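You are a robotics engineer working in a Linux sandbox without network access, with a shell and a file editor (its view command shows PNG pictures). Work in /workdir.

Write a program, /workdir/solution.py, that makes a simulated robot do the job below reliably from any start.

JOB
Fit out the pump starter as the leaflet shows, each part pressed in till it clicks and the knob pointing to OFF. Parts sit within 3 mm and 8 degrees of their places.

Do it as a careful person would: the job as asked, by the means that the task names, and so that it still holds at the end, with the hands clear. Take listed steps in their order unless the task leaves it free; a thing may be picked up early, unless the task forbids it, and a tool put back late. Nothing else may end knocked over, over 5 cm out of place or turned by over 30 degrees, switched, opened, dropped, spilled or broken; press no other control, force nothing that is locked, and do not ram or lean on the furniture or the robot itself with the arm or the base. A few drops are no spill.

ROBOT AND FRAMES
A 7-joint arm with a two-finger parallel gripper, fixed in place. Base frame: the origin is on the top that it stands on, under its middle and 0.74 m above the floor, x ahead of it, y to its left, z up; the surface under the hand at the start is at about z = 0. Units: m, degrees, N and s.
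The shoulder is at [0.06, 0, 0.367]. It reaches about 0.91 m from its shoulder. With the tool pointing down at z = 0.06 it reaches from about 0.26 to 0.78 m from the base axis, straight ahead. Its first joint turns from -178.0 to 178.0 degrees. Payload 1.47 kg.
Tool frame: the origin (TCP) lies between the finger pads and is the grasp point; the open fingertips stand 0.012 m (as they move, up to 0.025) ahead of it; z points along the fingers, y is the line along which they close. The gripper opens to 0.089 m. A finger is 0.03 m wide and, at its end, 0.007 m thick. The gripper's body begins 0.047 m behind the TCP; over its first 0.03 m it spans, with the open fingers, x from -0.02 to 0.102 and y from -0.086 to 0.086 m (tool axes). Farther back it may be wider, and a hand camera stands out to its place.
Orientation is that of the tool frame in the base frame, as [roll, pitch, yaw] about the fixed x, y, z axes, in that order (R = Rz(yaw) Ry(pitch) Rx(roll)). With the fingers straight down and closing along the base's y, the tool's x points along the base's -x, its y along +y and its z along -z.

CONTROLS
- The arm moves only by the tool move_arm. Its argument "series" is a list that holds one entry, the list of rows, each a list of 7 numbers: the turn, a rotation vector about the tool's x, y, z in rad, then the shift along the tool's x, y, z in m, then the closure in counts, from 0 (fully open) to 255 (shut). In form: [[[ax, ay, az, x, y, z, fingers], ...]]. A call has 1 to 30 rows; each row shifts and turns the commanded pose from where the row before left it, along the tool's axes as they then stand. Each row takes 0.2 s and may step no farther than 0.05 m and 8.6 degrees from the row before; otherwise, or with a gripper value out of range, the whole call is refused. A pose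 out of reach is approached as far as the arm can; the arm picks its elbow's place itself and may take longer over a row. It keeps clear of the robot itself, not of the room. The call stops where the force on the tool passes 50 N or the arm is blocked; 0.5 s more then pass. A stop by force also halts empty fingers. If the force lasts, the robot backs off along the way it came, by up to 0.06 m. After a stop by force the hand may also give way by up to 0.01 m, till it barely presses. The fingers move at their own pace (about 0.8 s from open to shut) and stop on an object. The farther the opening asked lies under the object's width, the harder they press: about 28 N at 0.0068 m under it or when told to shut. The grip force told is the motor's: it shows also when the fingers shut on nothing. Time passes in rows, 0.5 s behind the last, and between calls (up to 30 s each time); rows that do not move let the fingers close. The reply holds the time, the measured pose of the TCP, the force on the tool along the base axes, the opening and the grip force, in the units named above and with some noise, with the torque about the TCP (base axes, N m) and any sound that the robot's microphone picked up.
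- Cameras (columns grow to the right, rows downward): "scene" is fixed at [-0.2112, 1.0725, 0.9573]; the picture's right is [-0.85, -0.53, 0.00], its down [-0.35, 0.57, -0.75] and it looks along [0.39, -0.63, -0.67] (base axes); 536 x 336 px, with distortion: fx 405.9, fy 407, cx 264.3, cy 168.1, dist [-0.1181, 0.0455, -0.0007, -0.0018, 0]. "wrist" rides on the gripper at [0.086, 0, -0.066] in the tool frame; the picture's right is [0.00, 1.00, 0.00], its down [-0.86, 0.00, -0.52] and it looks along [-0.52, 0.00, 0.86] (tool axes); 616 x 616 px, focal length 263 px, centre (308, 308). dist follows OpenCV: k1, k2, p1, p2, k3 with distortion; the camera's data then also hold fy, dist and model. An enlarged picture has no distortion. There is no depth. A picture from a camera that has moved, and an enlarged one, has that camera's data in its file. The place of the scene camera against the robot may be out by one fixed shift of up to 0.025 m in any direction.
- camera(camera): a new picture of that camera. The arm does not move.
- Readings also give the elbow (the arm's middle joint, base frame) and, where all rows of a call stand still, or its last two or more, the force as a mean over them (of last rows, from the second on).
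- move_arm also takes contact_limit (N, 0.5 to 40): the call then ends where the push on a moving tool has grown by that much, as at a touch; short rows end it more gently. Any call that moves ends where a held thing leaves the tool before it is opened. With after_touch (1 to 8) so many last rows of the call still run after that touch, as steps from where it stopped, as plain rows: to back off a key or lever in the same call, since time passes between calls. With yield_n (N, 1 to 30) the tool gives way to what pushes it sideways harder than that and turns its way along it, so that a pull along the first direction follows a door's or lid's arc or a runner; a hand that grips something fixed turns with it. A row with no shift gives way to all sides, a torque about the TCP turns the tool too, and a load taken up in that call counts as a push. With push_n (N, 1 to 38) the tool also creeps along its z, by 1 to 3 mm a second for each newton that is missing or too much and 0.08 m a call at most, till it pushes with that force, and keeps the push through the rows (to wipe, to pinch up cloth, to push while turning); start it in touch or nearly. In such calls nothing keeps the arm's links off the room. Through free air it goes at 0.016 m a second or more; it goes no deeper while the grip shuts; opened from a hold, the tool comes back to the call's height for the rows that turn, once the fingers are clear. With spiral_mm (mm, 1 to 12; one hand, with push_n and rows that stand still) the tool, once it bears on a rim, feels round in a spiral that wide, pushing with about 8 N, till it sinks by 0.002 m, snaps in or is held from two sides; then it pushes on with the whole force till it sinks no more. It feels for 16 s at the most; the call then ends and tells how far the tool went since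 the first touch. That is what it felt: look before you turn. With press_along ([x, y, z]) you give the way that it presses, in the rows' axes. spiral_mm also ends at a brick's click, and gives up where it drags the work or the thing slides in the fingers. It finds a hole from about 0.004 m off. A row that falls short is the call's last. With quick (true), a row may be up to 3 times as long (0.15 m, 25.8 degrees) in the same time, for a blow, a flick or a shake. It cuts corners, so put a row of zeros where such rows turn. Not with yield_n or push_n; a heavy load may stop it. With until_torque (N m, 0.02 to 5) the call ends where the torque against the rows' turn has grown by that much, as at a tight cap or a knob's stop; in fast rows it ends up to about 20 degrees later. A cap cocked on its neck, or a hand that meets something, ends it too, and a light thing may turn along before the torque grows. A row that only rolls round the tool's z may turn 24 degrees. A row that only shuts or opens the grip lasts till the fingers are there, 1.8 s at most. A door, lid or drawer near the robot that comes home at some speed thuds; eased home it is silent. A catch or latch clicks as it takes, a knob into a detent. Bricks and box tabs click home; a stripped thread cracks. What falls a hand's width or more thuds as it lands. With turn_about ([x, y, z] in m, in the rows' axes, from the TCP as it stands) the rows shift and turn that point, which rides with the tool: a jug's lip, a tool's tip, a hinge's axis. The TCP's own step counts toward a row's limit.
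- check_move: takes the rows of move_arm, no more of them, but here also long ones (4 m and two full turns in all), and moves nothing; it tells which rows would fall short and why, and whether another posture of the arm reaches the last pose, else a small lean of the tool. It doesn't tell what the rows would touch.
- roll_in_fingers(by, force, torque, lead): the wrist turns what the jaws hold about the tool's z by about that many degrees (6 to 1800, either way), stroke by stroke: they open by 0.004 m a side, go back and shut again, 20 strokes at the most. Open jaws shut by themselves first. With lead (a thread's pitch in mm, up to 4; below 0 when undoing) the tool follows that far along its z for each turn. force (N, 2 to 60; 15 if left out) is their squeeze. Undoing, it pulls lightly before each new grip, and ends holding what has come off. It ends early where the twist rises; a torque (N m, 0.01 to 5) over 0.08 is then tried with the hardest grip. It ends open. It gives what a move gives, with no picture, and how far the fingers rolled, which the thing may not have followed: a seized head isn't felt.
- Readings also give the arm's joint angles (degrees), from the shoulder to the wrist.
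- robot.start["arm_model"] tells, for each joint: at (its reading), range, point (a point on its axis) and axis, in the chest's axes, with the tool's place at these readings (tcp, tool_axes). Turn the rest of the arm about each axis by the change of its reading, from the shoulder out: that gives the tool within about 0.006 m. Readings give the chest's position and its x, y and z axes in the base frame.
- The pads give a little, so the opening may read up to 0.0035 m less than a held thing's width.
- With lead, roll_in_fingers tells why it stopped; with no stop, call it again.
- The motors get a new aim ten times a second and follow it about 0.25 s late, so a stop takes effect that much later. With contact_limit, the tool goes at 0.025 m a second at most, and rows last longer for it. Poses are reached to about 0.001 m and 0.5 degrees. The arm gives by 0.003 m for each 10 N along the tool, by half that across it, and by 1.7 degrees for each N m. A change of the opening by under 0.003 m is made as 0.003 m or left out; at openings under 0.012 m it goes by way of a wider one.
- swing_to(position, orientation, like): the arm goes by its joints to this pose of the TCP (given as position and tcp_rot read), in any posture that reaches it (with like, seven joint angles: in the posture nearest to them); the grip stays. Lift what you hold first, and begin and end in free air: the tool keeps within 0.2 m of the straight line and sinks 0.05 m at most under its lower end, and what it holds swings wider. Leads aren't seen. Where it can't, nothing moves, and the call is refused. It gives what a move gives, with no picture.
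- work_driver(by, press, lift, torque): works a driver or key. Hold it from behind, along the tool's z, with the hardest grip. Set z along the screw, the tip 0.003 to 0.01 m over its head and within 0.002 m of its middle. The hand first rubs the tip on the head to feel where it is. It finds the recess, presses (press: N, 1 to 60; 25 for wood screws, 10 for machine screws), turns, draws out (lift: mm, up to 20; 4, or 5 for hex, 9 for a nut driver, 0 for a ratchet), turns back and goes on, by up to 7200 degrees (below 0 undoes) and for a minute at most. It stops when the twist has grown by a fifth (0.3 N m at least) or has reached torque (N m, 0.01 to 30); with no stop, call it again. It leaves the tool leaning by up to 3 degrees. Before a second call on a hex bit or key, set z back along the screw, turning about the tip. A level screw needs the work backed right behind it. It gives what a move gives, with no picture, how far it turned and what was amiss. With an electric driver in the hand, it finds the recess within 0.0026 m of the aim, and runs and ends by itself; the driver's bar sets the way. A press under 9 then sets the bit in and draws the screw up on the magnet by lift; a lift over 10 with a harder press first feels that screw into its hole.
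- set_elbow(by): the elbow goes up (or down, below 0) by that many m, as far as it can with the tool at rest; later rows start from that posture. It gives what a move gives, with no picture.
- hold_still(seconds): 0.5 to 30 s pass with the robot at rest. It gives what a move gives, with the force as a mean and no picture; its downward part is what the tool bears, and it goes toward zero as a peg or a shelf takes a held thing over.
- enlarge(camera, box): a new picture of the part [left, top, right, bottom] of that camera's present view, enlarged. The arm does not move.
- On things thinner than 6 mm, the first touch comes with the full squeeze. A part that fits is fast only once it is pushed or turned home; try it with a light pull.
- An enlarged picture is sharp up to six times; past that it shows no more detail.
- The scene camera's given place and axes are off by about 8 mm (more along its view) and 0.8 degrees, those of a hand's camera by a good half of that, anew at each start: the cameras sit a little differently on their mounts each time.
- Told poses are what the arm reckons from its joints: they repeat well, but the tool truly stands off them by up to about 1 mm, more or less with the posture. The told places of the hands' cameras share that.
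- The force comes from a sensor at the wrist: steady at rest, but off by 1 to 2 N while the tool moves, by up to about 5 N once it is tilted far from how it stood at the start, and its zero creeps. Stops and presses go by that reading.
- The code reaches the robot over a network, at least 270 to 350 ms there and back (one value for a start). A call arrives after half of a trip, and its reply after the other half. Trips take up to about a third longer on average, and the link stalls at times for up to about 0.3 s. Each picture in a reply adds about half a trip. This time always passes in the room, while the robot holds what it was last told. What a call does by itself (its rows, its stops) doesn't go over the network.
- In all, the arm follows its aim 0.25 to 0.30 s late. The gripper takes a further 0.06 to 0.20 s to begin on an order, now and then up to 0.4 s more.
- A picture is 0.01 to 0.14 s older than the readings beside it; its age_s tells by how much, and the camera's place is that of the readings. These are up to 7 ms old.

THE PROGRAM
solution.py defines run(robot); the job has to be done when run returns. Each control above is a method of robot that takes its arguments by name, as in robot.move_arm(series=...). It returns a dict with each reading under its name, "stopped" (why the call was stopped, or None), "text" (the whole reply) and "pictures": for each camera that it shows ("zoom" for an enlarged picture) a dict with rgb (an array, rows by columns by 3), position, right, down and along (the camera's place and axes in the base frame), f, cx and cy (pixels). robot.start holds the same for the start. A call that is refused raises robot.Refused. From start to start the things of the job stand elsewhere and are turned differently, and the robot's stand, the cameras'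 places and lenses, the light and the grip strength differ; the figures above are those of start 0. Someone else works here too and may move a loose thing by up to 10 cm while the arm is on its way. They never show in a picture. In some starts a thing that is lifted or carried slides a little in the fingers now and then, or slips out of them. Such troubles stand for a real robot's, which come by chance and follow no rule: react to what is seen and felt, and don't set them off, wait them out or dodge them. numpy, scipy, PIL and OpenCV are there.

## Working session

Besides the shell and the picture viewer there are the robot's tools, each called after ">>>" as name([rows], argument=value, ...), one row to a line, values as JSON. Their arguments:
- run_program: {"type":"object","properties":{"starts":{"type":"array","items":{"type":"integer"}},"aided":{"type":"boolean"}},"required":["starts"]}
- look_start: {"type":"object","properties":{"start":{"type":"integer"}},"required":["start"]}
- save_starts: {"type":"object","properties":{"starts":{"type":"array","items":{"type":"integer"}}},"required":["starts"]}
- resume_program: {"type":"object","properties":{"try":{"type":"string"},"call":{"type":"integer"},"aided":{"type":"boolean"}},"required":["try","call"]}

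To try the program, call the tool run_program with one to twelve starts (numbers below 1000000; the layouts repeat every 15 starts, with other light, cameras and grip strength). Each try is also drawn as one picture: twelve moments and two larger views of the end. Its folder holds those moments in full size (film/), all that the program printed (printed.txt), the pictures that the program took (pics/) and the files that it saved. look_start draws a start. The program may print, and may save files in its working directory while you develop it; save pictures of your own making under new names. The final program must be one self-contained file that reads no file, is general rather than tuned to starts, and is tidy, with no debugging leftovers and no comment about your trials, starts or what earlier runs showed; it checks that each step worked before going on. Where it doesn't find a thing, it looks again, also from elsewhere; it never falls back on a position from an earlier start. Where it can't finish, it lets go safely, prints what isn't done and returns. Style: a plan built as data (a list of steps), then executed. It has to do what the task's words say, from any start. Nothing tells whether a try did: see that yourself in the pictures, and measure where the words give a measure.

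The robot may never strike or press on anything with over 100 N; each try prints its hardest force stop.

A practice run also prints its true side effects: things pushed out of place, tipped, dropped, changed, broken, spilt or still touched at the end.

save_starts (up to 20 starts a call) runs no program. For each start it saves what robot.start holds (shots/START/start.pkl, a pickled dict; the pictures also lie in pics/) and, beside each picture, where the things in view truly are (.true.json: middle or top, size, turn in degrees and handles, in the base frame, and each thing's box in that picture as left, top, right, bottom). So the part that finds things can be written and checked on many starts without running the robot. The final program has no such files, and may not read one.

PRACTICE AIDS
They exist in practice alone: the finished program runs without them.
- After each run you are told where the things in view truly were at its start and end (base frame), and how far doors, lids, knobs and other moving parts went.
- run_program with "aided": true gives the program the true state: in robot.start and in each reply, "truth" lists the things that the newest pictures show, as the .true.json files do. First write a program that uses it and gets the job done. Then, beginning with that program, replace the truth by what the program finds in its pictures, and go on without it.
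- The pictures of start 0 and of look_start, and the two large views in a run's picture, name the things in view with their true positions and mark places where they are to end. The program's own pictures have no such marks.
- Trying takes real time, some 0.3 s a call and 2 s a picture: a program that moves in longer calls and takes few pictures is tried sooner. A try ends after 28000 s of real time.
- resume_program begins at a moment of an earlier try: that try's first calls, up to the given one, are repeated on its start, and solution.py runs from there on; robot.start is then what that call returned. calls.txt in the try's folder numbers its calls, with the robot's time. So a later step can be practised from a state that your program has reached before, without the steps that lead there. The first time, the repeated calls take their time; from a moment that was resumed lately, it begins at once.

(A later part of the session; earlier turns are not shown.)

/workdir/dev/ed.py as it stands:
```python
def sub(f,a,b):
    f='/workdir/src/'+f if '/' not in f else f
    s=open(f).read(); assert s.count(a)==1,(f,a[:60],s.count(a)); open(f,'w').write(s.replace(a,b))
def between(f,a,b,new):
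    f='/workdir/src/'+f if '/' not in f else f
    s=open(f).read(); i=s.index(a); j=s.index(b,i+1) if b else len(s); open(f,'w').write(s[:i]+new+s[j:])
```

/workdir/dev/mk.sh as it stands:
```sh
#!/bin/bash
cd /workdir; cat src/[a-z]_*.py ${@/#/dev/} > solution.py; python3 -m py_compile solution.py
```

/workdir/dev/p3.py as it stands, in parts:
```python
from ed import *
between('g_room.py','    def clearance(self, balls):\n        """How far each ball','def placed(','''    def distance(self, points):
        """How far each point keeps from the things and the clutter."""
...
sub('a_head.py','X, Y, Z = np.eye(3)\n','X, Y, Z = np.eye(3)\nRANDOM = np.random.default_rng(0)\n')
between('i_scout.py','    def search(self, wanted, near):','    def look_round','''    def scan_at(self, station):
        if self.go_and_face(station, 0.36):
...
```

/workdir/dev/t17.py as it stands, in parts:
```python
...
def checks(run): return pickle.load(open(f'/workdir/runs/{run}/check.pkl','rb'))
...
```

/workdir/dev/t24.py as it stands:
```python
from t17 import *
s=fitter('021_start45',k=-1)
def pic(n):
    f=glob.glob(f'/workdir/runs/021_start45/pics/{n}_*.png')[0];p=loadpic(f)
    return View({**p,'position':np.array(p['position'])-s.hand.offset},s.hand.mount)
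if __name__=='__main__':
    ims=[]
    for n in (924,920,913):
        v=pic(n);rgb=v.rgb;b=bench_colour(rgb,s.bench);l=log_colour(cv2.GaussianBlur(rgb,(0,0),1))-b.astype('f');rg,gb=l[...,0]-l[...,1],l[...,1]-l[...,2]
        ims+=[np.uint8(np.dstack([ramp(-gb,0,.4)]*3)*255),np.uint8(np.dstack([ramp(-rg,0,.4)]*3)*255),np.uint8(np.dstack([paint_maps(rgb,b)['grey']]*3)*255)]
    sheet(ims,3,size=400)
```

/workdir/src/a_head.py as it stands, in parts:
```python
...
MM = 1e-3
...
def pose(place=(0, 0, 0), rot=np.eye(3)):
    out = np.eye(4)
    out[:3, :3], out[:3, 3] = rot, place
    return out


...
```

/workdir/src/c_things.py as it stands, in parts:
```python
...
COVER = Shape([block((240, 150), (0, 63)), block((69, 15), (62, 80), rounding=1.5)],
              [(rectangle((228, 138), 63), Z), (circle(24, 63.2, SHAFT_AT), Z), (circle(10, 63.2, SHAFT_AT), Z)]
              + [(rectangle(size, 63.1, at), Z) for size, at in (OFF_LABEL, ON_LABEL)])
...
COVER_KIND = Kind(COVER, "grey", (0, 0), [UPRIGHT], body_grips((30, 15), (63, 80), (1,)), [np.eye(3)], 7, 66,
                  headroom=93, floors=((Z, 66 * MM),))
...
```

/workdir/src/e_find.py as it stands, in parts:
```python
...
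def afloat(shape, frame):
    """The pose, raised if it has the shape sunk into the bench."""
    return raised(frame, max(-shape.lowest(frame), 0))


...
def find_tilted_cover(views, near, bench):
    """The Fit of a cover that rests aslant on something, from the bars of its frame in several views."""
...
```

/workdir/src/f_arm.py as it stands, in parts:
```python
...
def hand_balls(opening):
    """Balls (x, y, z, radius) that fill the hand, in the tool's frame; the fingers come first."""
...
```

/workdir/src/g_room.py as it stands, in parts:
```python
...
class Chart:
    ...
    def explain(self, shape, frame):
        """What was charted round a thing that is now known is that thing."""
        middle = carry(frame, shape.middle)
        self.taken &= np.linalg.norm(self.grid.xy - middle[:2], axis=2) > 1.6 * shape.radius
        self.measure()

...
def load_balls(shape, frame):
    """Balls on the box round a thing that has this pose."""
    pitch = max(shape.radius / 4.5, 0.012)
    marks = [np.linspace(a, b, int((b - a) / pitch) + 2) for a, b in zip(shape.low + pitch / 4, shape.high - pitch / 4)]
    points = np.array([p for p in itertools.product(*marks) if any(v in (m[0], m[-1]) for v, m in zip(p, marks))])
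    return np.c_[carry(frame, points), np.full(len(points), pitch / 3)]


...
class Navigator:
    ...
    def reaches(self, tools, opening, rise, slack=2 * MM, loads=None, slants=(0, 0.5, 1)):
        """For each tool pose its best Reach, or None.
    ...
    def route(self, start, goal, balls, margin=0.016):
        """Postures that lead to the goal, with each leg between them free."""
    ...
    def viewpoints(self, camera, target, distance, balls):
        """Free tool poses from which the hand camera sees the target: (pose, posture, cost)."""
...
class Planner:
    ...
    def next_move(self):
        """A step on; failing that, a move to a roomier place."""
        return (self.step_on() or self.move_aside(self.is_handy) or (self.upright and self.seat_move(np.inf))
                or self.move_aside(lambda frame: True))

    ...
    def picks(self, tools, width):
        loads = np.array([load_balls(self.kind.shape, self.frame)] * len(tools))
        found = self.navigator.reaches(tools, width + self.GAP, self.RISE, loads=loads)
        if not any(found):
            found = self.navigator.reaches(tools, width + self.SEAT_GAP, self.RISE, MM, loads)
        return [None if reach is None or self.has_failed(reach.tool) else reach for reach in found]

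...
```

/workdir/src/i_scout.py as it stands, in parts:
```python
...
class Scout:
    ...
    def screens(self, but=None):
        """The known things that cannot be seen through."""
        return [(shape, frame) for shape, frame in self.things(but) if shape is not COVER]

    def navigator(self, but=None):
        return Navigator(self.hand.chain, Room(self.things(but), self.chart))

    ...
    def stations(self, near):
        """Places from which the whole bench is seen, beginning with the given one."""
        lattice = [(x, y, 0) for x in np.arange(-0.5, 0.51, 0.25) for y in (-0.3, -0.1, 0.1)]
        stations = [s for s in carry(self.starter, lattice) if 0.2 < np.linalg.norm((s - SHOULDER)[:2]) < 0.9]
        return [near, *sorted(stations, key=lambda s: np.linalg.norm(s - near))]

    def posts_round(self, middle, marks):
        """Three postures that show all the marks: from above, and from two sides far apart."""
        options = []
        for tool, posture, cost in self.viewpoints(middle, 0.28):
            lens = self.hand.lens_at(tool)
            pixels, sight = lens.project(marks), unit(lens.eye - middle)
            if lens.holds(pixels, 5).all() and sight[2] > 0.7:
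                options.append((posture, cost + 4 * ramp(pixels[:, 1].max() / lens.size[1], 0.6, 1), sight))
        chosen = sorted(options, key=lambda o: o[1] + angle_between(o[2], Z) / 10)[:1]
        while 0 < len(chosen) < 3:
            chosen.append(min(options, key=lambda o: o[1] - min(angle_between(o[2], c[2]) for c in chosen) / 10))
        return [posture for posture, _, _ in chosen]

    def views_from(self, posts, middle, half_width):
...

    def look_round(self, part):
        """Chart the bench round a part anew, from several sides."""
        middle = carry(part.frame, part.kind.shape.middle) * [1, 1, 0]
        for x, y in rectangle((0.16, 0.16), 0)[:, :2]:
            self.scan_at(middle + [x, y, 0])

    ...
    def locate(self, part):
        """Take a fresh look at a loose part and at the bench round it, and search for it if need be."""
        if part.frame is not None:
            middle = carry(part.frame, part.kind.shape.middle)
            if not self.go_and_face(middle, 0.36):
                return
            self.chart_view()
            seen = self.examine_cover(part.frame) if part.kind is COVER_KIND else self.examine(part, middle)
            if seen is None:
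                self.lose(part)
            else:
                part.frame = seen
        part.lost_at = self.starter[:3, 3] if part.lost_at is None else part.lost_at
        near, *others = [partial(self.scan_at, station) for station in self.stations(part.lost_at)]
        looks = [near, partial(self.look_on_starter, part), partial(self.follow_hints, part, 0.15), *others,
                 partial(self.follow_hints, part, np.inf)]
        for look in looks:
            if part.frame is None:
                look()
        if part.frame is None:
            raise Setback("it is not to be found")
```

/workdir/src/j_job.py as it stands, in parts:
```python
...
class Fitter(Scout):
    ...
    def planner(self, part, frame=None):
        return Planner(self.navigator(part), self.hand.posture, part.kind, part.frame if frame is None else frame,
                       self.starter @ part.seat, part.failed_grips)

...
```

```bash
cd /workdir; cat src/c_things.py src/h_hand.py; cat dev/e9.py dev/drop.py dev/trace.py
```

```text
# ---------------------------------------------------------------------------------------------
# The starter and its parts. In the starter's frame x runs towards the switch, y towards the
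# row of capacitors. A part's origin lies under its middle when it stands as it is fitted.
# ---------------------------------------------------------------------------------------------

CUPS = {"black": ((-84, 36), 43, 30), "silver": ((-28, 36), 35, 28)}  # place, diameter, height
RELAY_AT, TRIP_AT, SHAFT_AT = (25, 36), (81, 36), (91, -32)
RELAY_PINS = [(x, y) for x in (-9, 9) for y in (-6, 6)]
TRIP_PINS = [(-10, -7), (10, -7), (0, 8)]
LINKS_AT = {"red": (-17, -31), "yellow": (17, -31), "blue": (51, -31)}
FUSES_AT = [(-94, -31), (-58, -31)]
OFF_LABEL, ON_LABEL = ((22, 11), (91, 2)), ((18, 11), (59, -32))  # size, place on the cover


def starter_shape():
    solids = [block((240, 150), (0, 8)), block((25.5, 25.5), (8, 29.7), at=SHAFT_AT, rounding=1.5),
              lathe([(15.7, 30), (15.7, 35.7)], at=SHAFT_AT),
              lathe([(6, 35), (6, 79), (4, 80)], at=SHAFT_AT, sides=16)]
    solids += [block((3, 142), (8, 20), at=(x, 0), outlined=False) for x in (-114.5, 114.5)]
    solids += [block((232, 3), (8, 20), at=(0, y), outlined=False) for y in (-69.5, 69.5)]
    solids += [lathe([(d - 0.2, 8.5), (d - 0.2, top)], at=at) for at, d, top in CUPS.values()]
    solids += [block(size, z, at=(x, 0), outlined=False)
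               for x in (-132, 132) for size, z in (((22, 23), (0, 4)), ((9, 9), (4, 7)))]
    lines = []
    for at, pins, hole in ((RELAY_AT, RELAY_PINS, 5.5), (TRIP_AT, TRIP_PINS, 5.2)):
        solids.append(block((36, 30), (8, 22), at=at, outlined=False))
        lines += [(rectangle((36, 30), 22, at), Z)] + [(circle(hole, 22, np.add(at, p)), Z) for p in pins]
    for at in LINKS_AT.values():
        solids.append(block((18.8, 31.8), (9, 22), at=at))
        lines.append((rectangle((11.5, 24.5), 22, at), Z))
    for x, y in FUSES_AT:
        solids.append(block((22, 60), (8, 12.4), at=(x, y)))
        solids += [block((1.5, 8.6), (13, 26), at=(x + a, y + b)) for a in (-8.45, 8.45) for b in (-20, 20)]
        solids += [block((14, 3), (12, 21), at=(x, y + b), outlined=False) for b in (-28, 28)]
    return Shape(solids, lines)


def pins_at(places):
    return [lathe([(3, 0), (5, 1), (5, 10)], "gold", at, sides=10) for at in places]


def can_shape(diameter, height, paint):
    return Shape([lathe([(diameter - 3, 0), (diameter, 1.5), (diameter, height - 1.5), (diameter - 3, height)],
                        paint)])


def link_shape(paint):
    foot = np.vstack([rectangle((8.9, 21.9), 0), rectangle((11.1, 24.1), 1.1), rectangle((11.1, 24.1), 10)])
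    return Shape([block((14.2, 30), (10, 28), paint, rounding=1.5), Solid(foot, "black")])


def fuse_shape():
    caps = [lathe([(14, 15.9 * s), (14, 25 * s), (13, 25.5 * s)], "white", sides=24) for s in (-1, 1)]
    cuts = ((-15.9, -2.7, "white"), (-2.7, 2.7, "green"), (2.7, 15.9, "white"))
    return Shape(caps + [lathe([(13.55, a), (13.55, b)], paint, sides=24) for a, b, paint in cuts])


STARTER = starter_shape()
RELAY = Shape([block((29, 22), (15, 44), "orange", rounding=1.2), block((29.6, 23), (10, 15), "black", rounding=0.4),
               *pins_at(RELAY_PINS)])
TRIP = Shape([block((32, 26), (10, 37), "green", rounding=1.3), lathe([(9, 37), (9, 42)], "red", (0, 5), sides=20),
              *pins_at(TRIP_PINS)])
KNOB = Shape([lathe([(26, 0), (26, 15), (24, 16)], "black", sides=28),
              block((6, 8), (10, 16), "black", (0, 14), rounding=1), block((2.2, 17), (16, 16.2), "white", (0, 8.5))])
COVER = Shape([block((240, 150), (0, 63)), block((69, 15), (62, 80), rounding=1.5)],
              [(rectangle((228, 138), 63), Z), (circle(24, 63.2, SHAFT_AT), Z), (circle(10, 63.2, SHAFT_AT), Z)]
              + [(rectangle(size, 63.1, at), Z) for size, at in (OFF_LABEL, ON_LABEL)])
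LEAFLET, LEAFLET_SLOPE = Shape([block((424, 330), (-10, 0), at=(0, 163))]), turn(X, 54)
WALL, WALL_BEHIND_LEAFLET = Shape([block((3000, 400), (0, 2000), at=(0, 200))]), 0.19
STAND = Shape([block((280, 380), (65, 100), at=(0, 60)), lathe([(150, 100), (150, 440)], at=(60, 0)),
               lathe([(150, 0), (150, 65)], at=(0, 0)), lathe([(80, 100), (80, 1400)], at=(-110, 210))])


UPRIGHT, UPSIDE_DOWN, ON_BACK, ON_FRONT = np.eye(3), turn(X, 180), turn(X, 90), turn(X, -90)
ON_LEFT, ON_RIGHT, ON_BUTTON = turn(Y, -90), turn(Y, 90), turn(X, 158)
HALF_TURNS = [np.eye(3), turn(Z, 180)]
ANY_TURN = [turn(Z, a) for a in range(0, 360, 15)]


@dataclass(eq=False)
class Kind:
    shape: Shape
    paint: str  # the colour it is spotted by
    patch: tuple  # least and most area of that colour, mm^2
    rests: list  # the ways it can lie on the bench
    grips: dict  # axis that the jaws close along -> (width, low and high corner of what they bear on)
    alike: list  # the turns that leave it looking the same
    travel: float  # from first meeting its socket to home, mm
    tips: float  # how far above its origin the fingertips stay when it goes in, mm
    closing: np.ndarray = None  # the way that the jaws best close when it goes in; its length is how much that counts
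    up: np.ndarray = field(default_factory=lambda: Z)  # its axis that points up when it is fitted
    twists: tuple = (0,)  # turns about that axis (degrees) with which a grip along x holds as well
    headroom: float = 25  # how far above its socket it is brought along, mm
    cradle: float = 0.0  # how far above its socket's mouth it still lies safely, mm
    straddle: float = 0.0  # the opening at which the fingertips press on it
    lettered: bool = False  # only the marks on it tell its top from its foot
    floors: tuple = ()  # (direction, height) of its own faces that the fingertips must stay above
    least_share: float = 0.15  # how well its colours have to agree with a picture

    def dislike(self, closing):
        return 0 if self.closing is None else np.linalg.norm(np.cross(self.closing, closing))


def body_grips(size, z, axes=(0, 1)):
    corners = np.array([[-size[0] / 2, -size[1] / 2, z[0]], [size[0] / 2, size[1] / 2, z[1]]]) * MM
    return {axis: ((corners[1] - corners[0])[axis], *corners) for axis in axes}


def round_grips(diameter, z):
    across = (diameter * MM, *np.array([[-1, -1, z[0]], [1, 1, z[1]]]) * MM)
    return {0: across, 1: across, **body_grips((0.7 * diameter, 0.7 * diameter), z, (2,))}


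def can_kind(diameter, height, paint, patch, travel):
    return Kind(can_shape(diameter, height, paint), paint, patch, [ON_BACK, UPRIGHT],
                round_grips(diameter, (0, height)), ANY_TURN, travel, travel + 7, lettered=True)


def link_kind(paint):
    return Kind(link_shape(paint), paint, (200, 1300), [ON_RIGHT, UPRIGHT, UPSIDE_DOWN, ON_BACK],
                body_grips((14, 30), (10, 28), (0, 1)) | body_grips((11, 22), (0, 28), (2,)), HALF_TURNS, 10, 14, X)


BLACK_CAN = can_kind(36, 56, "black", (850, 4600), 18)
SILVER_CAN = can_kind(28, 50, "white", (520, 3200), 16)
RELAY_KIND = Kind(RELAY, "orange", (350, 2400), [ON_BACK, UPRIGHT, UPSIDE_DOWN, ON_LEFT],
                  body_grips((29, 22), (15, 44)) | body_grips((21, 15), (0, 44), (2,)), HALF_TURNS, 10, 19, Y)
TRIP_KIND = Kind(TRIP, "green", (500, 2600), [ON_BACK, ON_FRONT, UPRIGHT, ON_BUTTON, ON_LEFT, ON_RIGHT],
                 body_grips((32, 26), (10, 37)), [np.eye(3)], 10, 16, Y, straddle=16 * MM)
FUSE_KIND = Kind(fuse_shape(), "green", (20, 260), [ON_BACK], round_grips(14, (-25.5, 25.5)),
                 [np.eye(3), turn(Y, 180)], 8.5, -4.2, 3 * Z, up=Y, cradle=2.5, least_share=0)
KNOB_KIND = Kind(KNOB, "black", (380, 1400), [UPRIGHT, UPSIDE_DOWN, ON_BACK, ON_LEFT, ON_RIGHT],
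                 {0: round_grips(26, (0, 16))[0], 1: (31 * MM, *np.array([[-1, -13, 10], [1, 18, 16]]) * MM),
                  **body_grips((18, 18), (0, 16), (2,))}, [np.eye(3)], 8, 3.5, 3 * X, twists=(0, -20, 20, -40, 40))
COVER_KIND = Kind(COVER, "grey", (0, 0), [UPRIGHT], body_grips((30, 15), (63, 80), (1,)), [np.eye(3)], 7, 66,
                  headroom=93, floors=((Z, 66 * MM),))


@dataclass(eq=False)
class Part:
    name: str
    kind: Kind
    seat: np.ndarray  # its pose in the starter's frame when it is home
    frame: np.ndarray = None  # its pose when last seen
    lost_at: np.ndarray = None  # where it was when it went missing
    in_socket: bool = False
    pressed: bool = False  # it has clicked, or has borne the full force
    fitted: bool = False
    hints: list = field(default_factory=list)  # places where its colour has shown since it went missing
    failed_grips: list = field(default_factory=list)  # tool poses


def seat_at(at, z, rot=np.eye(3)):
    return pose(np.array([*at, z]) * MM, rot)


def leaflet_parts():
    """The parts in the leaflet's order. At its seat the knob points along y, to the OFF label."""
    return [Part("start capacitor", BLACK_CAN, seat_at(CUPS["black"][0], 12)),
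            Part("run capacitor", SILVER_CAN, seat_at(CUPS["silver"][0], 12)),
            Part("relay", RELAY_KIND, seat_at(RELAY_AT, 12)),
            Part("overload trip", TRIP_KIND, seat_at(TRIP_AT, 12)),
            Part("first fuse", FUSE_KIND, seat_at(FUSES_AT[0], 23, ON_BACK)),
            Part("second fuse", FUSE_KIND, seat_at(FUSES_AT[1], 23, ON_BACK)),
            *[Part(f"{paint} link plug", link_kind(paint), seat_at(LINKS_AT[paint], 12))
              for paint in ("blue", "yellow", "red")],
            Part("cover", COVER_KIND, seat_at((0, 0), 14)),
            Part("knob", KNOB_KIND, seat_at(SHAFT_AT, 77))]


# ---------------------------------------------------------------------------------------------
# The robot
# ---------------------------------------------------------------------------------------------

class Hand:
    """The robot's controls in terms of poses, with its latest readings.

    Rows count from the commanded pose, which is kept in aim; tool is the measured one.
    """
    GIVE = 0.5 * MM  # how far the aim is moved for each newton of sideways force

    def __init__(self, robot):
        self.robot, self.chain = robot, Chain(robot.start)
        self.closure, self.clicks = 0, 0
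        self.mount, self.offset = np.zeros(6), np.zeros(3)
        self.note(robot.start)
        self.aim = self.tool
        self.lens = View(robot.start["pictures"]["wrist"])
        self.camera = inverse(self.tool) @ self.lens.told

    def note(self, reply):
        self.tool, self.posture = reply_pose(reply), np.radians(reply["joint angles"])
        self.opening, self.force = reply["gripper_width"], np.array(reply["force"])
        self.stopped = reply["stopped"]
        self.touched = "force" in (self.stopped or "")
        self.clicks += any(line.startswith("heard") and ("snap" in line or "click" in line)
                           for line in reply["text"].lower().splitlines())

    def call(self, control, **arguments):
        self.note(getattr(self.robot, control)(**arguments))

    def run_rows(self, rows, **options):
        """Whether the rows ran to their end."""
        for k in range(0, len(rows), 30):
            self.call("move_arm", series=[[[*map(float, row), self.closure] for row in rows[k:k + 30]]], **options)
            if self.stopped:
                self.aim = self.tool
                return False
        return True

    def command(self, goal, pace, **options):
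        """Take the aim straight to a pose in rows of that length; whether nothing stopped the tool."""
        far, angle = gap_between(self.aim, goal)
        count, step = int(max(far / pace, angle / 5)) + 1, step_between(self.aim, goal)
        poses = [nudged(self.aim, step * k / count) for k in range(count + 1)]
        steps = [inverse(a) @ b for a, b in zip(poses, poses[1:])]
        self.aim = goal
        return self.run_rows([[*turn_of(s[:3, :3]), *s[:3, 3]] for s in steps], **options)

    def glide(self, goal, pace=0.015, **options):
        """A command that ends in free air, where the tool shows what the aim truly is."""
        done = self.command(goal, pace, **options)
        far, angle = gap_between(self.aim, self.tool)
        self.aim = nudged(self.aim, step_between(self.aim, self.tool) * (0.5 if far < 1.5 * MM and angle < 1 else 1))
        return done

    def settle(self, goal, within=0.4 * MM):
        """Go to a nearby pose and take out what is left of the way, as seen from above."""
        for k in range(4):
            if k:
                self.glide(raised(goal, 2.5 * MM), 0.005)
            self.glide(goal, 0.005)
            if np.linalg.norm((self.tool - goal)[:2, 3]) < within and gap_between(self.tool, goal)[1] < 0.6:
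                return

    def push(self, depth, force):
        """Press on by a step, giving way to the sideways share of the force on the tool."""
        sideways = unit(force[:2]) * np.clip(np.linalg.norm(force[:2]) - 0.6, 0, 6)
        return self.command(shifted(self.aim, [*self.GIVE * sideways, -depth]), 0.005)

    def relax(self):
        """Stop pressing: take the aim back to where the tool is."""
        self.command(self.tool, 0.005)

    def swing(self, posture):
        """Go by the joints to a posture, in legs short enough to keep to the planned path."""
        count = int(np.abs(posture - self.posture).max() / math.radians(50)) + 1
        legs = np.linspace(self.posture, posture, count + 1)[1:]
        for q, tool in zip(legs, self.chain.forward(legs)[0]):
            try:
                self.call("swing_to", position=tool[:3, 3].tolist(), like=np.degrees(q).tolist(),
                          orientation=Rotation.from_matrix(tool[:3, :3]).as_euler("xyz", degrees=True).tolist())
                self.aim = self.tool
            except self.robot.Refused:
                self.glide(tool, 0.03)
            if self.stopped or gap_between(self.tool, tool)[0] > 0.02:
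                raise Setback(f"the arm stopped on its way ({self.stopped})")

    def set_fingers(self, opening):
        self.closure = int(round(np.interp(opening, OPENINGS, CLOSURES)))
        self.run_rows([np.zeros(6)])

    def lens_at(self, tool):
        """A view for working out what the hand camera would see with the tool there."""
        self.lens.told = tool @ self.camera
        self.lens.remount(self.mount)
        return self.lens

    def look(self, point=None, half_width=0.0, screens=()):
        """The hand camera's view, enlarged round a point if one is given."""
        if point is None:
            picture = self.robot.camera(camera="wrist")["pictures"]["wrist"]
        else:
            lens = self.lens_at(self.tool)
            half = int(np.clip(half_width * lens.scale_at(point), 52, lens.size.min() / 2))
            u, v = np.clip(lens.project(point), half, lens.size - half).astype(int).tolist()
            box = [u - half, v - half, u + half, v + half]
            picture = self.robot.enlarge(camera="wrist", box=box)["pictures"]["zoom"]
        view = View({**picture, "position": picture["position"] - self.offset}, self.mount)
        view.tool = view.told @ inverse(self.camera)
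        view.screens = [(finger_shape(self.opening), view.tool), *screens]
        return view

    def reconcile(self, tools, views):
        """Find the fixed shift between the told places of the camera and those of the tool."""
        slopes = np.vstack([np.c_[tool[:3, :3], np.eye(3)] for tool in tools] + [0.2 * np.eye(6)[3:]])
        misses = [(view.told - tool @ self.camera)[:3, 3] for tool, view in zip(tools, views)]
        step = np.linalg.lstsq(slopes, np.r_[np.ravel(misses), 0, 0, 0], rcond=None)[0]
        self.camera, self.offset = shifted(self.camera, step[:3]), self.offset + step[3:]
        for view in views:
            view.told = shifted(view.told, -step[3:])


RESUME=None
import traceback
def attempt(name, action):
    try: action()
    except Setback as e:
        log('  SETBACK #%d'%Spy.calls,name,e);print(f"{name}: {e}");return False
    except Exception as e:
        log('  CRASH #%d'%Spy.calls,traceback.format_exc());print(f"{name}: CRASH {e}");return False
    return True
def run(robot):
    Spy.calls=0
    s=resumed(robot,*RESUME) if RESUME else Fitter(Spy(robot))
    spy_on(s)
    try:
        plan=make_plan(s)
        if RESUME: plan=[st for st in plan[4:] if not (isinstance(st.action,partial) and st.action.args[-1].fitted)]
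        undone=execute(plan,s)
        if undone: attempt('stand down',s.stand_down)
        log('END undone',[u.name for u in undone],'calls',Spy.calls,'t',Spy.last['time']);print('undone',[u.name for u in undone[:1]])
    finally:
        save_all(s)
DROPPED=set();_ins=Fitter.insert;DRNG=np.random.default_rng()
def _drop(s,move):
    p,h=s.held,s.hand
    if p.name in DROPPED or p.kind is COVER_KIND and not DROP_COVER or DROP_COVER and p.kind not in (COVER_KIND,KNOB_KIND): return _ins(s,move)
    DROPPED.add(p.name);nav=s.navigator()
    for _ in range(300):
        big=p.kind is COVER_KIND
        at=carry(s.starter,[DRNG.uniform(-.1,.1)*(1+big),DRNG.uniform(-.06,.06)*(1+big),0]);T=move.place.hover.copy();T[:3,:3]=turn_by(DRNG.normal(0,.05 if big else .2,3))@turn(Z,DRNG.uniform(-40,40))@T[:3,:3];T[:2,3]=at[:2];T[2,3]+=DRNG.uniform(0,.04)
        q,ok=h.chain.solve([T],move.place.posture)
        if ok[0] and nav.clearance(q,np.vstack([s.balls(),hand_balls(s.grip.width+.02)]))[0]>.01: break
    else: return _ins(s,move)
    s.go(q[0]);h.set_fingers(s.grip.width+.02);h.set_fingers(0);log('  DROP #%d'%Spy.calls);raise Setback('dropped for practice')
Fitter.insert=_drop
DROP_COVER=False
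import pickle, time, json as _json
from PIL import Image as _Image
TR=open('trace.txt','w')
def log(*a): print(*a,file=TR,flush=True)
def mmdeg(step): return '['+' '.join('%.2f'%v for v in np.r_[step[:3]*1e3,np.degrees(step[3:])])+']'
np.set_printoptions(precision=2,suppress=True,linewidth=200)
class Spy:
    def __init__(self,robot): self.r,self.start,self.Refused,self.n=robot,robot.start,robot.Refused,0
    def __getattr__(self,name):
        def call(**k):
            try: out=getattr(self.r,name)(**k)
            except self.Refused as e: log('   REFUSED',name,e); raise
            self.n+=1;Spy.last=out;Spy.calls=self.n
            if 'position' in out:
                known=('time','position','tcp_rot','force:','ft_torque','gripper_width','finger_force','joint angles','elbow','chest','mean force','joints allow','stops so far')
                extra=[l for l in out['text'].split('\n') if l.strip() and not l.startswith(known)]
                extra=[l for l in extra if not l.startswith('heard: snap') and not ('changed by as much' in l and k.get('contact_limit')==3)]
                if extra: log('   #%d t%.0f'%(self.n,out['time']),name,' / '.join(extra).replace('the force on the tool changed by as much as was asked','FORCE').replace("; the commanded pose now lies on the row's line, as far along as the tool got",'')[:260],'F',out['force'])
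                if name=='swing_to' and np.abs(np.subtract(out['joint angles'],k['like'])).max()>12: log('   #%d POSTURE'%self.n,np.round(k['like']),out['joint angles'])
            return out
        return call
def wrap(cls,name,after=None,before=None):
    old=getattr(cls,name)
    def new(self,*a,**k):
        if before: before(self,*a,**k)
        out=old(self,*a,**k)
        if after: after(self,out,*a,**k)
        return out
    setattr(cls,name,new)
FITS=[];ALL=[]
_fe=fit_edges
def fit_edges(shape,frame,views,*a,**k):
    fit=_fe(shape,frame,views,*a,**k);ALL.append((shape,frame,views[0],fit));del ALL[:-40];return fit
def keep(tag):
    shape,frame,v,fit=fit_edges.last
    FITS.append(dict(tag=tag,call=Spy.calls,jpg=cv2.imencode('.jpg',v.rgb,[1,97])[1],f=v.f,centre=v.centre,frame=v.frame,expected=frame,fit=fit.frame,agreement=fit.agreement,part=Spy.part,tool=v.tool,opening=Spy.job.hand.opening))
    return fit,frame
def lean(T): return '%.0f'%math.degrees(math.asin(np.clip(T[2,0],-1,1)))
def spy_on(job):
    Spy.job=job;Spy.part=None;h=job.hand
    def start_adv(s,p):
        k=s.parts.index(p)
        if k!=Spy.part: log('==',p.name,'call',Spy.calls)
        Spy.part=k;CHECK.append((Spy.calls,k,snapshot(s)))
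    wrap(Fitter,'advance',before=start_adv);wrap(Fitter,'locate',before=start_adv)
    wrap(Fitter,'lose',before=lambda s,p:log('  LOSE',p.name,'#%d'%Spy.calls,p.frame[:3,3]))
    wrap(Fitter,'make_room_for',before=lambda s,p:log('  MAKE ROOM #%d'%Spy.calls))
    wrap(Fitter,'survey',lambda s,o:log('offset',s.hand.offset*1e3,'mount',mmdeg(s.hand.mount),'starter',s.starter[:3,3]*1e3,'%.1f'%heading(s.starter[:3,0]),'MISSING' if any(p.frame is None for p in s.parts) else '',[p.name for p in s.parts if p.frame is None]))
    wrap(Fitter,'carry_out',before=lambda s,p,m:log(f' move #{Spy.calls} {"SEAT" if m.to_seat else "bench"} {lean(m.grip.pick.tool)}>{lean(m.place.tool)} w{m.grip.width*1e3:.0f} skew{gap_between(m.grip.pick.tool@m.grip.hold,m.grip.source)[1]:.0f} c{m.cost:.1f} from {m.grip.source[:2,3]} to {m.target[:2,3]}'))
    def after(name,fn):
        old=getattr(Fitter,name)
        def new(self,*a,**k):
            ALL.clear();before=self.grip and self.grip.hold
            try: return old(self,*a,**k)
            finally:
                if ALL: fn(self,before)
        setattr(Fitter,name,new)
    def best(tag):
        fit_edges.last=max(ALL,key=lambda a:a[3].agreement);fit,e=keep(tag);return f'  {tag} #{Spy.calls} a{fit.agreement:.2f} s{fit.seen:.2f}',fit,e
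    def world(tag):
        def fn(s,b):
            t,fit,e=best(tag)
            if tag=='inspect': e=s.starter@s.parts[Spy.part].seat
            log(t,mmdeg(step_between(e,fit.frame)))
        return fn
    def hold(tag):
        def fn(s,b):
            a0=ALL[0][3].agreement;t,fit,e=best(tag);log(t,f'a0 {a0:.2f} w{h.opening*1e3:.1f}',mmdeg(step_between(b,s.grip.hold)) if b is not s.grip.hold else 'same')
        return fn
    after('confirm',world('confirm'));after('socket_of',world('starter'));after('seen_in_socket',world('inspect'));after('first_hold',hold('first'));after('check_hold',hold('hold'))
    def pressing(s,home,rim): Spy.home=home;Spy.rest=h.force;Spy.steps=[];log('  press #%d from'%Spy.calls,mmdeg(step_between(home,h.tool)))
    def pushed(s,o,*a):
        f=h.force-Spy.rest;Spy.steps.append('%.1f:%.0f'%((h.tool-Spy.home)[2,3]*1e3,f[2])+('(%.0f)'%np.hypot(*f[:2]) if np.hypot(*f[:2])>4 else '')+('*' if 'heard' in Spy.last['text'] else ''))
    wrap(Hand,'push',pushed)
    wrap(Fitter,'press',lambda s,o,home,rim:log('    ',*Spy.steps,'->','CLICK' if any('*' in t for t in Spy.steps) else 'none',mmdeg(step_between(home,h.tool)),'F',h.force-Spy.rest),pressing)
CHECK=[];STRAY=[]
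def pack(v): return dict(jpg=cv2.imencode('.jpg',v.rgb,[1,98])[1],f=v.f,centre=v.centre,frame=v.frame,tool=v.tool)
_sc=spot_changes
def spot_changes(views,earlier,starter,bench):
    m=_sc(views,earlier,starter,bench);s=Spy.job
    STRAY.append(dict(call=Spy.calls,part=Spy.part,views=[pack(v) for v in views],earlier=[pack(v) for v in earlier],middle=m,state=snapshot(s),fit=None));log('  CHANGE #%d'%Spy.calls,*[carry(inverse(starter),p)*1e3 for p in m]);return m
_ft=find_tumbled
def find_tumbled(kind,views,earlier,middle,bench):
    t=time.time();f,sh=_ft(kind,views,earlier,middle,bench)
    if not earlier: STRAY.append(dict(call=Spy.calls,part=Spy.part,views=[pack(v) for v in views],earlier=[],middle=[middle],state=snapshot(Spy.job)))
    STRAY[-1]['fit']=f.frame;log('  TUMBLED #%d a%.2f s%.2f share%.2f'%(Spy.calls,f.agreement,f.seen,sh),'up',f.frame[2,:3],'at',middle,'%.0fs'%(time.time()-t));return f,sh
def snapshot(s):
    return pickle.dumps(dict(starter=s.starter,leaflet=s.leaflet,bench=s.bench,hand={k:getattr(s.hand,k) for k in ('mount','offset','camera','closure','aim','posture')},parts=[{k:getattr(p,k) for k in ('frame','lost_at','in_socket','pressed','fitted')} for p in s.parts],posts=s.posts,bare=np.packbits(s.chart.bare),taken=np.packbits(s.chart.taken)))
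def revive(s,blob):
    st=pickle.loads(blob);s.starter,s.leaflet,s.bench=st['starter'],st['leaflet'],st['bench'];vars(s.hand).update(st['hand'])
    for p,d in zip(s.parts,st['parts']): vars(p).update(d)
    s.posts=st.get('posts',[])
    sh=s.chart.grid.shape;s.chart.bare,s.chart.taken=[np.unpackbits(st[k])[:sh[0]*sh[1]].reshape(sh).astype(bool) for k in ('bare','taken')];s.chart.measure()
def resumed(robot,run,call):
    first=pickle.load(open(f'/workdir/runs/{run}/first.pkl','rb'));spy=Spy(robot);spy.start=first;spy.n=Spy.calls=call
    s=Fitter(spy);revive(s,[c for c in pickle.load(open(f'/workdir/runs/{run}/check.pkl','rb')) if c[0]==call][-1][2]);s.hand.call('hold_still',seconds=0.5);s.last_views=s.views_of_starter();return s
def save_all(s):
    pickle.dump(STRAY,open('stray.pkl','wb'));pickle.dump(FITS,open('fits.pkl','wb'));pickle.dump(CHECK,open('check.pkl','wb'));pickle.dump(s.hand.robot.start,open('first.pkl','wb'))
```

```bash
cd /workdir/dev; cat > /tmp/ed1.py <<'EOF'
from ed import *
sub('i_scout.py','''    def posts_round(self, middle, marks):
        """Three postures that show all the marks: from above, and from two sides far apart."""
        options = []
        for tool, posture, cost in self.viewpoints(middle, 0.28):''','''    def posts_round(self, middle, marks, distance=0.28):
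        """Three postures that show all the marks: from above, and from two sides far apart."""
        options = []
        for tool, posture, cost in self.viewpoints(middle, distance):''')
sub('i_scout.py','''    def look_round(self, part):''','''    def look_for_cover(self, cover, place):
        """A cover that has come down aslant is made out from several sides, too."""
        middle = place + 0.05 * Z
        views = self.views_from(self.posts_round(middle, middle[None], 0.38), middle, 0.25)
        fit = find_tilted_cover(views, middle, self.bench) if views else None
        if fit and fit.agreement > 0.55:
            cover.frame = afloat(COVER, fit.frame)
            self.chart.explain(COVER, cover.frame)

    def look_round(self, part):''')
between('i_scout.py','''        near, *others = [partial(self.scan_at''','''        for look in looks:''','''        stations = self.stations(part.lost_at)
        near, *others = [partial(self.scan_at, station) for station in stations]
        if part.kind is COVER_KIND:
            closer, *last = [partial(self.look_for_cover, part, station) for station in stations]
            looks = [near, closer, *others, *last]
        else:
            looks = [near, partial(self.look_on_starter, part), partial(self.follow_hints, part, 0.15), *others,
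                     partial(self.follow_hints, part, np.inf)]
''')
sub('g_room.py','''    """Balls on the box round a thing that has this pose."""
    pitch = max(shape.radius / 4.5, 0.012)
    marks = [np.linspace(a, b, int((b - a) / pitch) + 2) for a, b in zip(shape.low + pitch / 4, shape.high - pitch / 4)]
    points = np.array([p for p in itertools.product(*marks) if any(v in (m[0], m[-1]) for v, m in zip(p, marks))])
''','''    """Balls on the walls and the top of the box round a thing that has this pose."""
    pitch = max(shape.radius / 4.5, 0.012)
    marks = [np.linspace(a, b, int((b - a) / pitch) + 2) for a, b in zip(shape.low + pitch / 4, shape.high - pitch / 4)]
    points = np.array(list(itertools.product(*marks)))
    points = points[((points == points.max(0)) | (points == points.min(0)) & [True, True, False]).any(1)]
''')
sub('g_room.py','''        found = self.navigator.reaches(tools, width + self.GAP, self.RISE, loads=loads)
        if not any(found):
            found = self.navigator.reaches(tools, width + self.SEAT_GAP, self.RISE, MM, loads)''','''        rise = max(self.RISE, self.kind.headroom * MM)
        found = self.navigator.reaches(tools, width + self.GAP, rise, loads=loads)
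        if not any(found):
            found = self.navigator.reaches(tools, width + self.SEAT_GAP, rise, MM, loads)''')
EOF
python3 /tmp/ed1.py 2>&1 || PYTHONPATH=. python3 /tmp/ed1.py; grep -n "looks = " -B6 -A6 ../src/i_scout.py | tail -22; cat t17.py; cat t25.py; ls ../runs | tail -8
```

```text
Traceback (most recent call last):
  File "/tmp/ed1.py", line 1, in <module>
    from ed import *
ModuleNotFoundError: No module named 'ed'
293-                part.frame = seen
294-        part.lost_at = self.starter[:3, 3] if part.lost_at is None else part.lost_at
295-        stations = self.stations(part.lost_at)
296-        near, *others = [partial(self.scan_at, station) for station in stations]
297-        if part.kind is COVER_KIND:
298-            closer, *last = [partial(self.look_for_cover, part, station) for station in stations]
299:            looks = [near, closer, *others, *last]
300-        else:
301:            looks = [near, partial(self.look_on_starter, part), partial(self.follow_hints, part, 0.15), *others,
302-                     partial(self.follow_hints, part, np.inf)]
303-        for look in looks:
304-            if part.frame is None:
305-                look()
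306-        if part.frame is None:
307-            raise Setback("it is not to be found")
from L import *
class R: pass
exec(open('trace.py').read().split("def revive")[1].split("def resumed")[0].join(["def revive",""]))
def checks(run): return pickle.load(open(f'/workdir/runs/{run}/check.pkl','rb'))
def fitter(run,call=None,k=0):
    r=R();r.start=pickle.load(open(f'/workdir/runs/{run}/first.pkl','rb'));s=Fitter(r);C=checks(run)
    revive(s,([c for c in C if c[0]==call][-1] if call else C[k])[2]);return s
def lean(T): return '%.0f'%math.degrees(math.asin(np.clip(T[2,0],-1,1)))
def simulate(s,verbose=True):
    line=[]
    for p in s.parts:
        if p.frame is None: line.append(p.name[:6]+' MISSING');p.frame=s.starter@p.seat;continue
        out=[];t0=time.time()
        for k in range(5):
            try:
                m=s.planner(p).next_move()
                if not m: out.append('NONE');break
                r1=s.navigator().route(s.hand.posture,m.grip.pick.posture,hand_balls(m.grip.pick.opening))
                r2=s.navigator(p).route(m.grip.pick.posture,m.place.posture,np.vstack([hand_balls(m.grip.width),load_balls(p.kind.shape,m.grip.hold)]))
            except Setback as e: out.append('FAIL '+str(e));break
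            sk=gap_between(m.grip.pick.tool@m.grip.hold,m.grip.source)[1]
            out.append((f"S{lean(m.place.tool)}w{m.grip.width*1e3:.0f}" if m.to_seat else 'a' if nearest_axis(m.target[2,:3])@nearest_axis(p.frame[2,:3])>.5 else 't')+('k%.0f'%sk if sk>1 else '')+(f'(c{m.cost:.1f})' if m.cost>4 else ''))
            p.frame=m.target;s.hand.posture=m.place.posture
            if m.to_seat: p.fitted=True;break
        else: out.append('LOOP')
        p.frame=s.starter@p.seat
        try: pr=s.planner(p).press_reach();out+=['P'+lean(pr.tool)] if abs(float(lean(pr.tool)))>1 else []
        except Setback: out.append('NOPRESS')
        line.append(','.join(out)+('[%.0fs]'%(time.time()-t0) if time.time()-t0>12 else ''))
    return ' | '.join(line)
if __name__=='__main__':
    for pat in sys.argv[1:]:
      for d in sorted(glob.glob(f'/workdir/runs/{pat}*')):
        run=d.split('/')[-1];print(run[4:],simulate(fitter(run)),flush=True)
from t24 import *
V=[pic(n) for n in (924,920,913)];s.parts[9].frame=None
for v in V: v.screens=s.screens()
for near in ([.38,-.01,.05],[.33,.03,.05],[.42,-.07,.05]):
    t=time.time();f=find_tilted_cover(V,np.array(near),s.bench);print(f.agreement,f.seen,carry(f.frame,COVER.middle)*1e3,heading(f.frame[:3,0]),f.frame[2,:3],time.time()-t)
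sheet([overlay(v,[(COVER,f.frame)]) for v in V],3,size=500)
020_start11
021_start25
021_start35
021_start36
021_start45
021_start49
021_start52
022_start45
```

```bash
cd /workdir/dev; ./mk.sh; cat t24.py | head -20; cat > t26.py <<'EOF'
from t24 import *
V=[pic(n) for n in (924,920,913)];s.parts[9].frame=None
for v in V: v.screens=s.screens()
f=find_tilted_cover(V,np.array([.38,-.01,.05]),s.bench);p=s.parts[9];p.frame=afloat(COVER,f.frame);s.chart.explain(COVER,p.frame)
print(f.agreement,p.frame[2,:3])
m=s.planner(p).next_move();print(m and (m.to_seat,m.cost,(m.grip.pick.hover-m.grip.pick.tool)[:3,3]))
r2=s.navigator(p).route(m.grip.pick.posture,m.place.posture,np.vstack([hand_balls(m.grip.width),load_balls(p.kind.shape,m.grip.hold)]));print(len(r2))
for c in checks('021_start45')[-14:]: print(c[0],c[1],end='; ')
EOF
export OMP_NUM_THREADS=1; (python3 t17.py 021 > /tmp/t17.txt &) ; python3 t26.py; sleep 100; cat /tmp/t17.txt
```

```text
from t17 import *
s=fitter('021_start45',k=-1)
def pic(n):
    f=glob.glob(f'/workdir/runs/021_start45/pics/{n}_*.png')[0];p=loadpic(f)
    return View({**p,'position':np.array(p['position'])-s.hand.offset},s.hand.mount)
if __name__=='__main__':
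    ims=[]
    for n in (924,920,913):
        v=pic(n);rgb=v.rgb;b=bench_colour(rgb,s.bench);l=log_colour(cv2.GaussianBlur(rgb,(0,0),1))-b.astype('f');rg,gb=l[...,0]-l[...,1],l[...,1]-l[...,2]
        ims+=[np.uint8(np.dstack([ramp(-gb,0,.4)]*3)*255),np.uint8(np.dstack([ramp(-rg,0,.4)]*3)*255),np.uint8(np.dstack([paint_maps(rgb,b)['grey']]*3)*255)]
    sheet(ims,3,size=400)
0.8340080971659919 [-0.05 -0.07  1.  ]
(True, np.float64(0.4703682957546205), array([0.  , 0.  , 0.09]))
1
714 8; 732 8; 752 8; 799 10; 803 9; 806 9; 823 9; 838 9; 856 9; 875 9; 894 9; 913 9; 932 9; 951 9; start25 t,S-0w36 | a,t,S0w28 | t,S0w22 | t,S12w26 | S25w51(c7.3) | S-0w51 | t,S25w30,P-15 | t,S-12w14,P-15 | ak15,t,S-12w14 | a,S12w15 | S-25w26,P-15
start35 t,S0w36 | a,t,S-0w28 | t,S0w22 | t,S-0w26 | S-25w51 | S0w51 | t,S-0w30 | t,S-0w14 | a,t,S-0w14 | S25w15 | S-12w26,P-15
start36 a,t,S-0w36 | t,S-0w28 | a,t,S0w22 | t,S-0w26 | S-0w14 | S0w51 | a,t,S-0w30 | t,S-0w14 | a,t,S-0w14 | S25w15 | S-0w26
start45 t,S-0w36 | t,S-0w28 | t,S0w22 | t,S12w26 | S-25w51 | S0w51 | a,t,S25w30,P-15 | a,t,S-12w14,P-15 | a,t,S-12w14 | a,S12w15 | a,S-25w26,P-15
```

```bash
cd /workdir/dev; grep -A22 "== first fuse" ../runs/021_start25/trace.txt | cut -c1-170; cat /tmp/t17.txt | tail -2
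```

```text
== first fuse call 411
 move #415 SEAT 25>25 w51 skew0 c7.1 from [0.23 0.06] to [0.29 0.26]
   #420 POSTURE [ 10.  -2.  21. 132.  -4.  63.   8.] [28.2, -1.7, 2.6, 131.6, -4.6, 62.5, 8.4]
   #421 POSTURE [  0.   1.  27. 139.  -6.  57. -37.] [26.1, 0.6, 0.9, 139.0, -5.2, 56.5, -36.8]
  confirm #425 a0.94 s0.93 [0.33 -0.14 -0.19 0.05 0.02 0.02]
  first #429 a1.00 s0.80 a0 1.00 w50.8 [-0.03 -0.05 0.63 0.10 0.00 -0.26]
   #431 POSTURE [  16.   -2.    0.  157.   -9.   50. -171.] [-1.3, -1.5, 18.0, 157.2, -8.6, 49.6, -171.9]
  hold #441 a0.99 s0.80 a0 0.99 w50.8 same
  hold #444 a1.00 s0.80 a0 1.00 w50.8 same
  starter #445 a0.92 s0.38 [0.07 -0.26 0.01 0.01 0.00 0.03]
  press #446 from [0.02 0.02 11.57 -0.21 0.38 0.13]
     8.7:-0 6.3:2 5.8:5 5.0:11 3.8:13 3.7:18 0.8:18* -> CLICK [0.02 0.02 0.77 0.09 0.01 0.00] F [-1.2 -0.6  2.7]
  inspect #457 a0.99 s0.79 [0.17 -0.15 0.74 0.00 0.17 0.10]
== second fuse call 472
 move #476 SEAT 0>-0 w51 skew0 c1.7 from [0.22 0.58] to [0.29 0.23]
  confirm #479 a0.95 s0.91 [0.41 0.27 -0.39 0.01 -0.05 -0.10]
  first #483 a0.99 s0.75 a0 0.99 w50.8 [0.46 0.07 0.16 -0.04 0.00 -0.09]
  hold #488 a0.95 s0.75 a0 0.95 w50.8 same
  hold #491 a1.00 s0.75 a0 1.00 w50.8 same
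  starter #492 a0.98 s0.39 [0.19 -0.08 -0.12 0.00 0.00 -0.02]
  press #499 from [0.15 0.04 11.65 0.09 -0.06 0.15]
     8.9:0 6.4:1 5.8:5 5.3:9 4.0:11 3.4:18 3.3:23 3.3:32 3.3:36 3.2:41 3.3:46(4) -> none [0.35 -0.56 3.25 0.19 0.03 0.05] F [ 0.4  0.1 -0.3]
  inspect #512 a0.99 s0.63 [0.69 -0.09 3.08 0.00 0.18 0.10]
start36 a,t,S-0w36 | t,S-0w28 | a,t,S0w22 | t,S-0w26 | S-0w14 | S0w51 | a,t,S-0w30 | t,S-0w14 | a,t,S-0w14 | S25w15 | S-0w26
start45 t,S-0w36 | t,S-0w28 | t,S0w22 | t,S12w26 | S-25w51 | S0w51 | a,t,S25w30,P-15 | a,t,S-12w14,P-15 | a,t,S-12w14 | a,S12w15 | a,S-25w26,P-15
```

```bash
cd /workdir/dev; sed -i "1s/.*/RESUME=('021_start45',838)/" e9.py; ./mk.sh trace.py e9.py; grep -n "838" ../runs/021_start45/calls.txt | head -3; tail -12 ../runs/021_start45/trace.txt | cut -c1-200; ls ../runs/021_start45 ../runs/022_start45
```

```text
571:571 838.2 s move_arm
838:838 1251.8 s move_arm
    t=time.time();f,sh=_ft(kind,views,earlier,middle,bench)
                       ~~~^^^^^^^^^^^^^^^^^^^^^^^^^^^^^^^^^
  File "solution.py", line 884, in find_tumbled
    matches = [PaintMatch(view, shape, middle, bench, before) for view, before in itertools.zip_longest(views, earlier)]
               ~~~~~~~~~~^^^^^^^^^^^^^^^^^^^^^^^^^^^^^^^^^^^^
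  File "solution.py", line 755, in __init__
    like = np.maximum(maps[paint], 0.5 * maps["grey"]) if len(self.paints) == 1 else maps[paint]
                      ~~~~^^^^^^^
KeyError: None

   #971 t1450 move_arm stops so far: 1, the hardest at 50 N F [0.4, 0.6, 0.0]
END undone ['fit the cover', 'fit the knob, pointing to OFF', 'take the hand clear'] calls 971 t 1449.5
../runs/021_start45:
calls.txt
check.pkl
film
film.png
first.pkl
fits.pkl
pics
printed.txt
solution.py
stray.pkl
trace.txt

../runs/022_start45:
calls.txt
film
film.png
pics
printed.txt
solution.py
trace.txt
```

>>> resume_program(try="021_start45", call=838)

```text
start 45: the program ran to its end; ended at 1511 s after 171 calls; force stops 0; side effects: none; picture: runs/023_start45/film.png
truly, at the start (base frame, m): black start capacitor middle [0.414, 0.443, 0.018], turned -111.0 degrees; silver run capacitor middle [0.419, 0.186, 0.014], turned 164.0 degrees; orange plug-in relay middle [0.18, 0.513, 0.011], turned -44.0 degrees; green overload trip middle [0.333, 0.397, 0.013], turned 174.0 degrees; cartridge fuse middle [0.191, 0.274, 0.007], turned 46.0 degrees; cartridge fuse middle [0.261, 0.551, 0.007], turned 90.0 degrees; red link plug middle [0.173, 0.188, 0.007], turned 10.0 degrees; yellow link plug middle [0.369, 0.314, 0.007], turned 57.0 degrees; blue link plug middle [0.581, 0.457, 0.007], turned -101.0 degrees; clear starter cover middle [0.243, -0.089, 0.04], turned -104.0 degrees; black pointer knob middle [0.378, -0.003, 0.008], turned 13.0 degrees; pump starter leaflet middle [0.596, 0.12, 0.133], turned -99.0 degrees
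truly, at the end (base frame, m): black start capacitor middle [0.356, 0.254, 0.04], turned 120.0 degrees; silver run capacitor middle [0.356, 0.198, 0.037], turned -99.0 degrees; orange plug-in relay middle [0.356, 0.145, 0.034], turned -90.0 degrees; green overload trip middle [0.348, 0.389, 0.018], turned 40.0 degrees; cartridge fuse middle [0.29, 0.264, 0.024], turned 90.0 degrees; cartridge fuse middle [0.29, 0.228, 0.023], turned 90.0 degrees; red link plug middle [0.289, 0.187, 0.026], turned -90.0 degrees; yellow link plug middle [0.369, 0.362, 0.007], turned 58.0 degrees; blue link plug middle [0.289, 0.119, 0.026], turned 90.0 degrees; clear starter cover middle [0.32, 0.17, 0.054], turned -90.0 degrees; black pointer knob middle [0.291, 0.079, 0.085], turned -90.0 degrees; pump starter leaflet middle [0.596, 0.12, 0.133], turned -99.0 degrees
fit the knob, pointing to OFF: it has slipped out of the fingers
undone []
```

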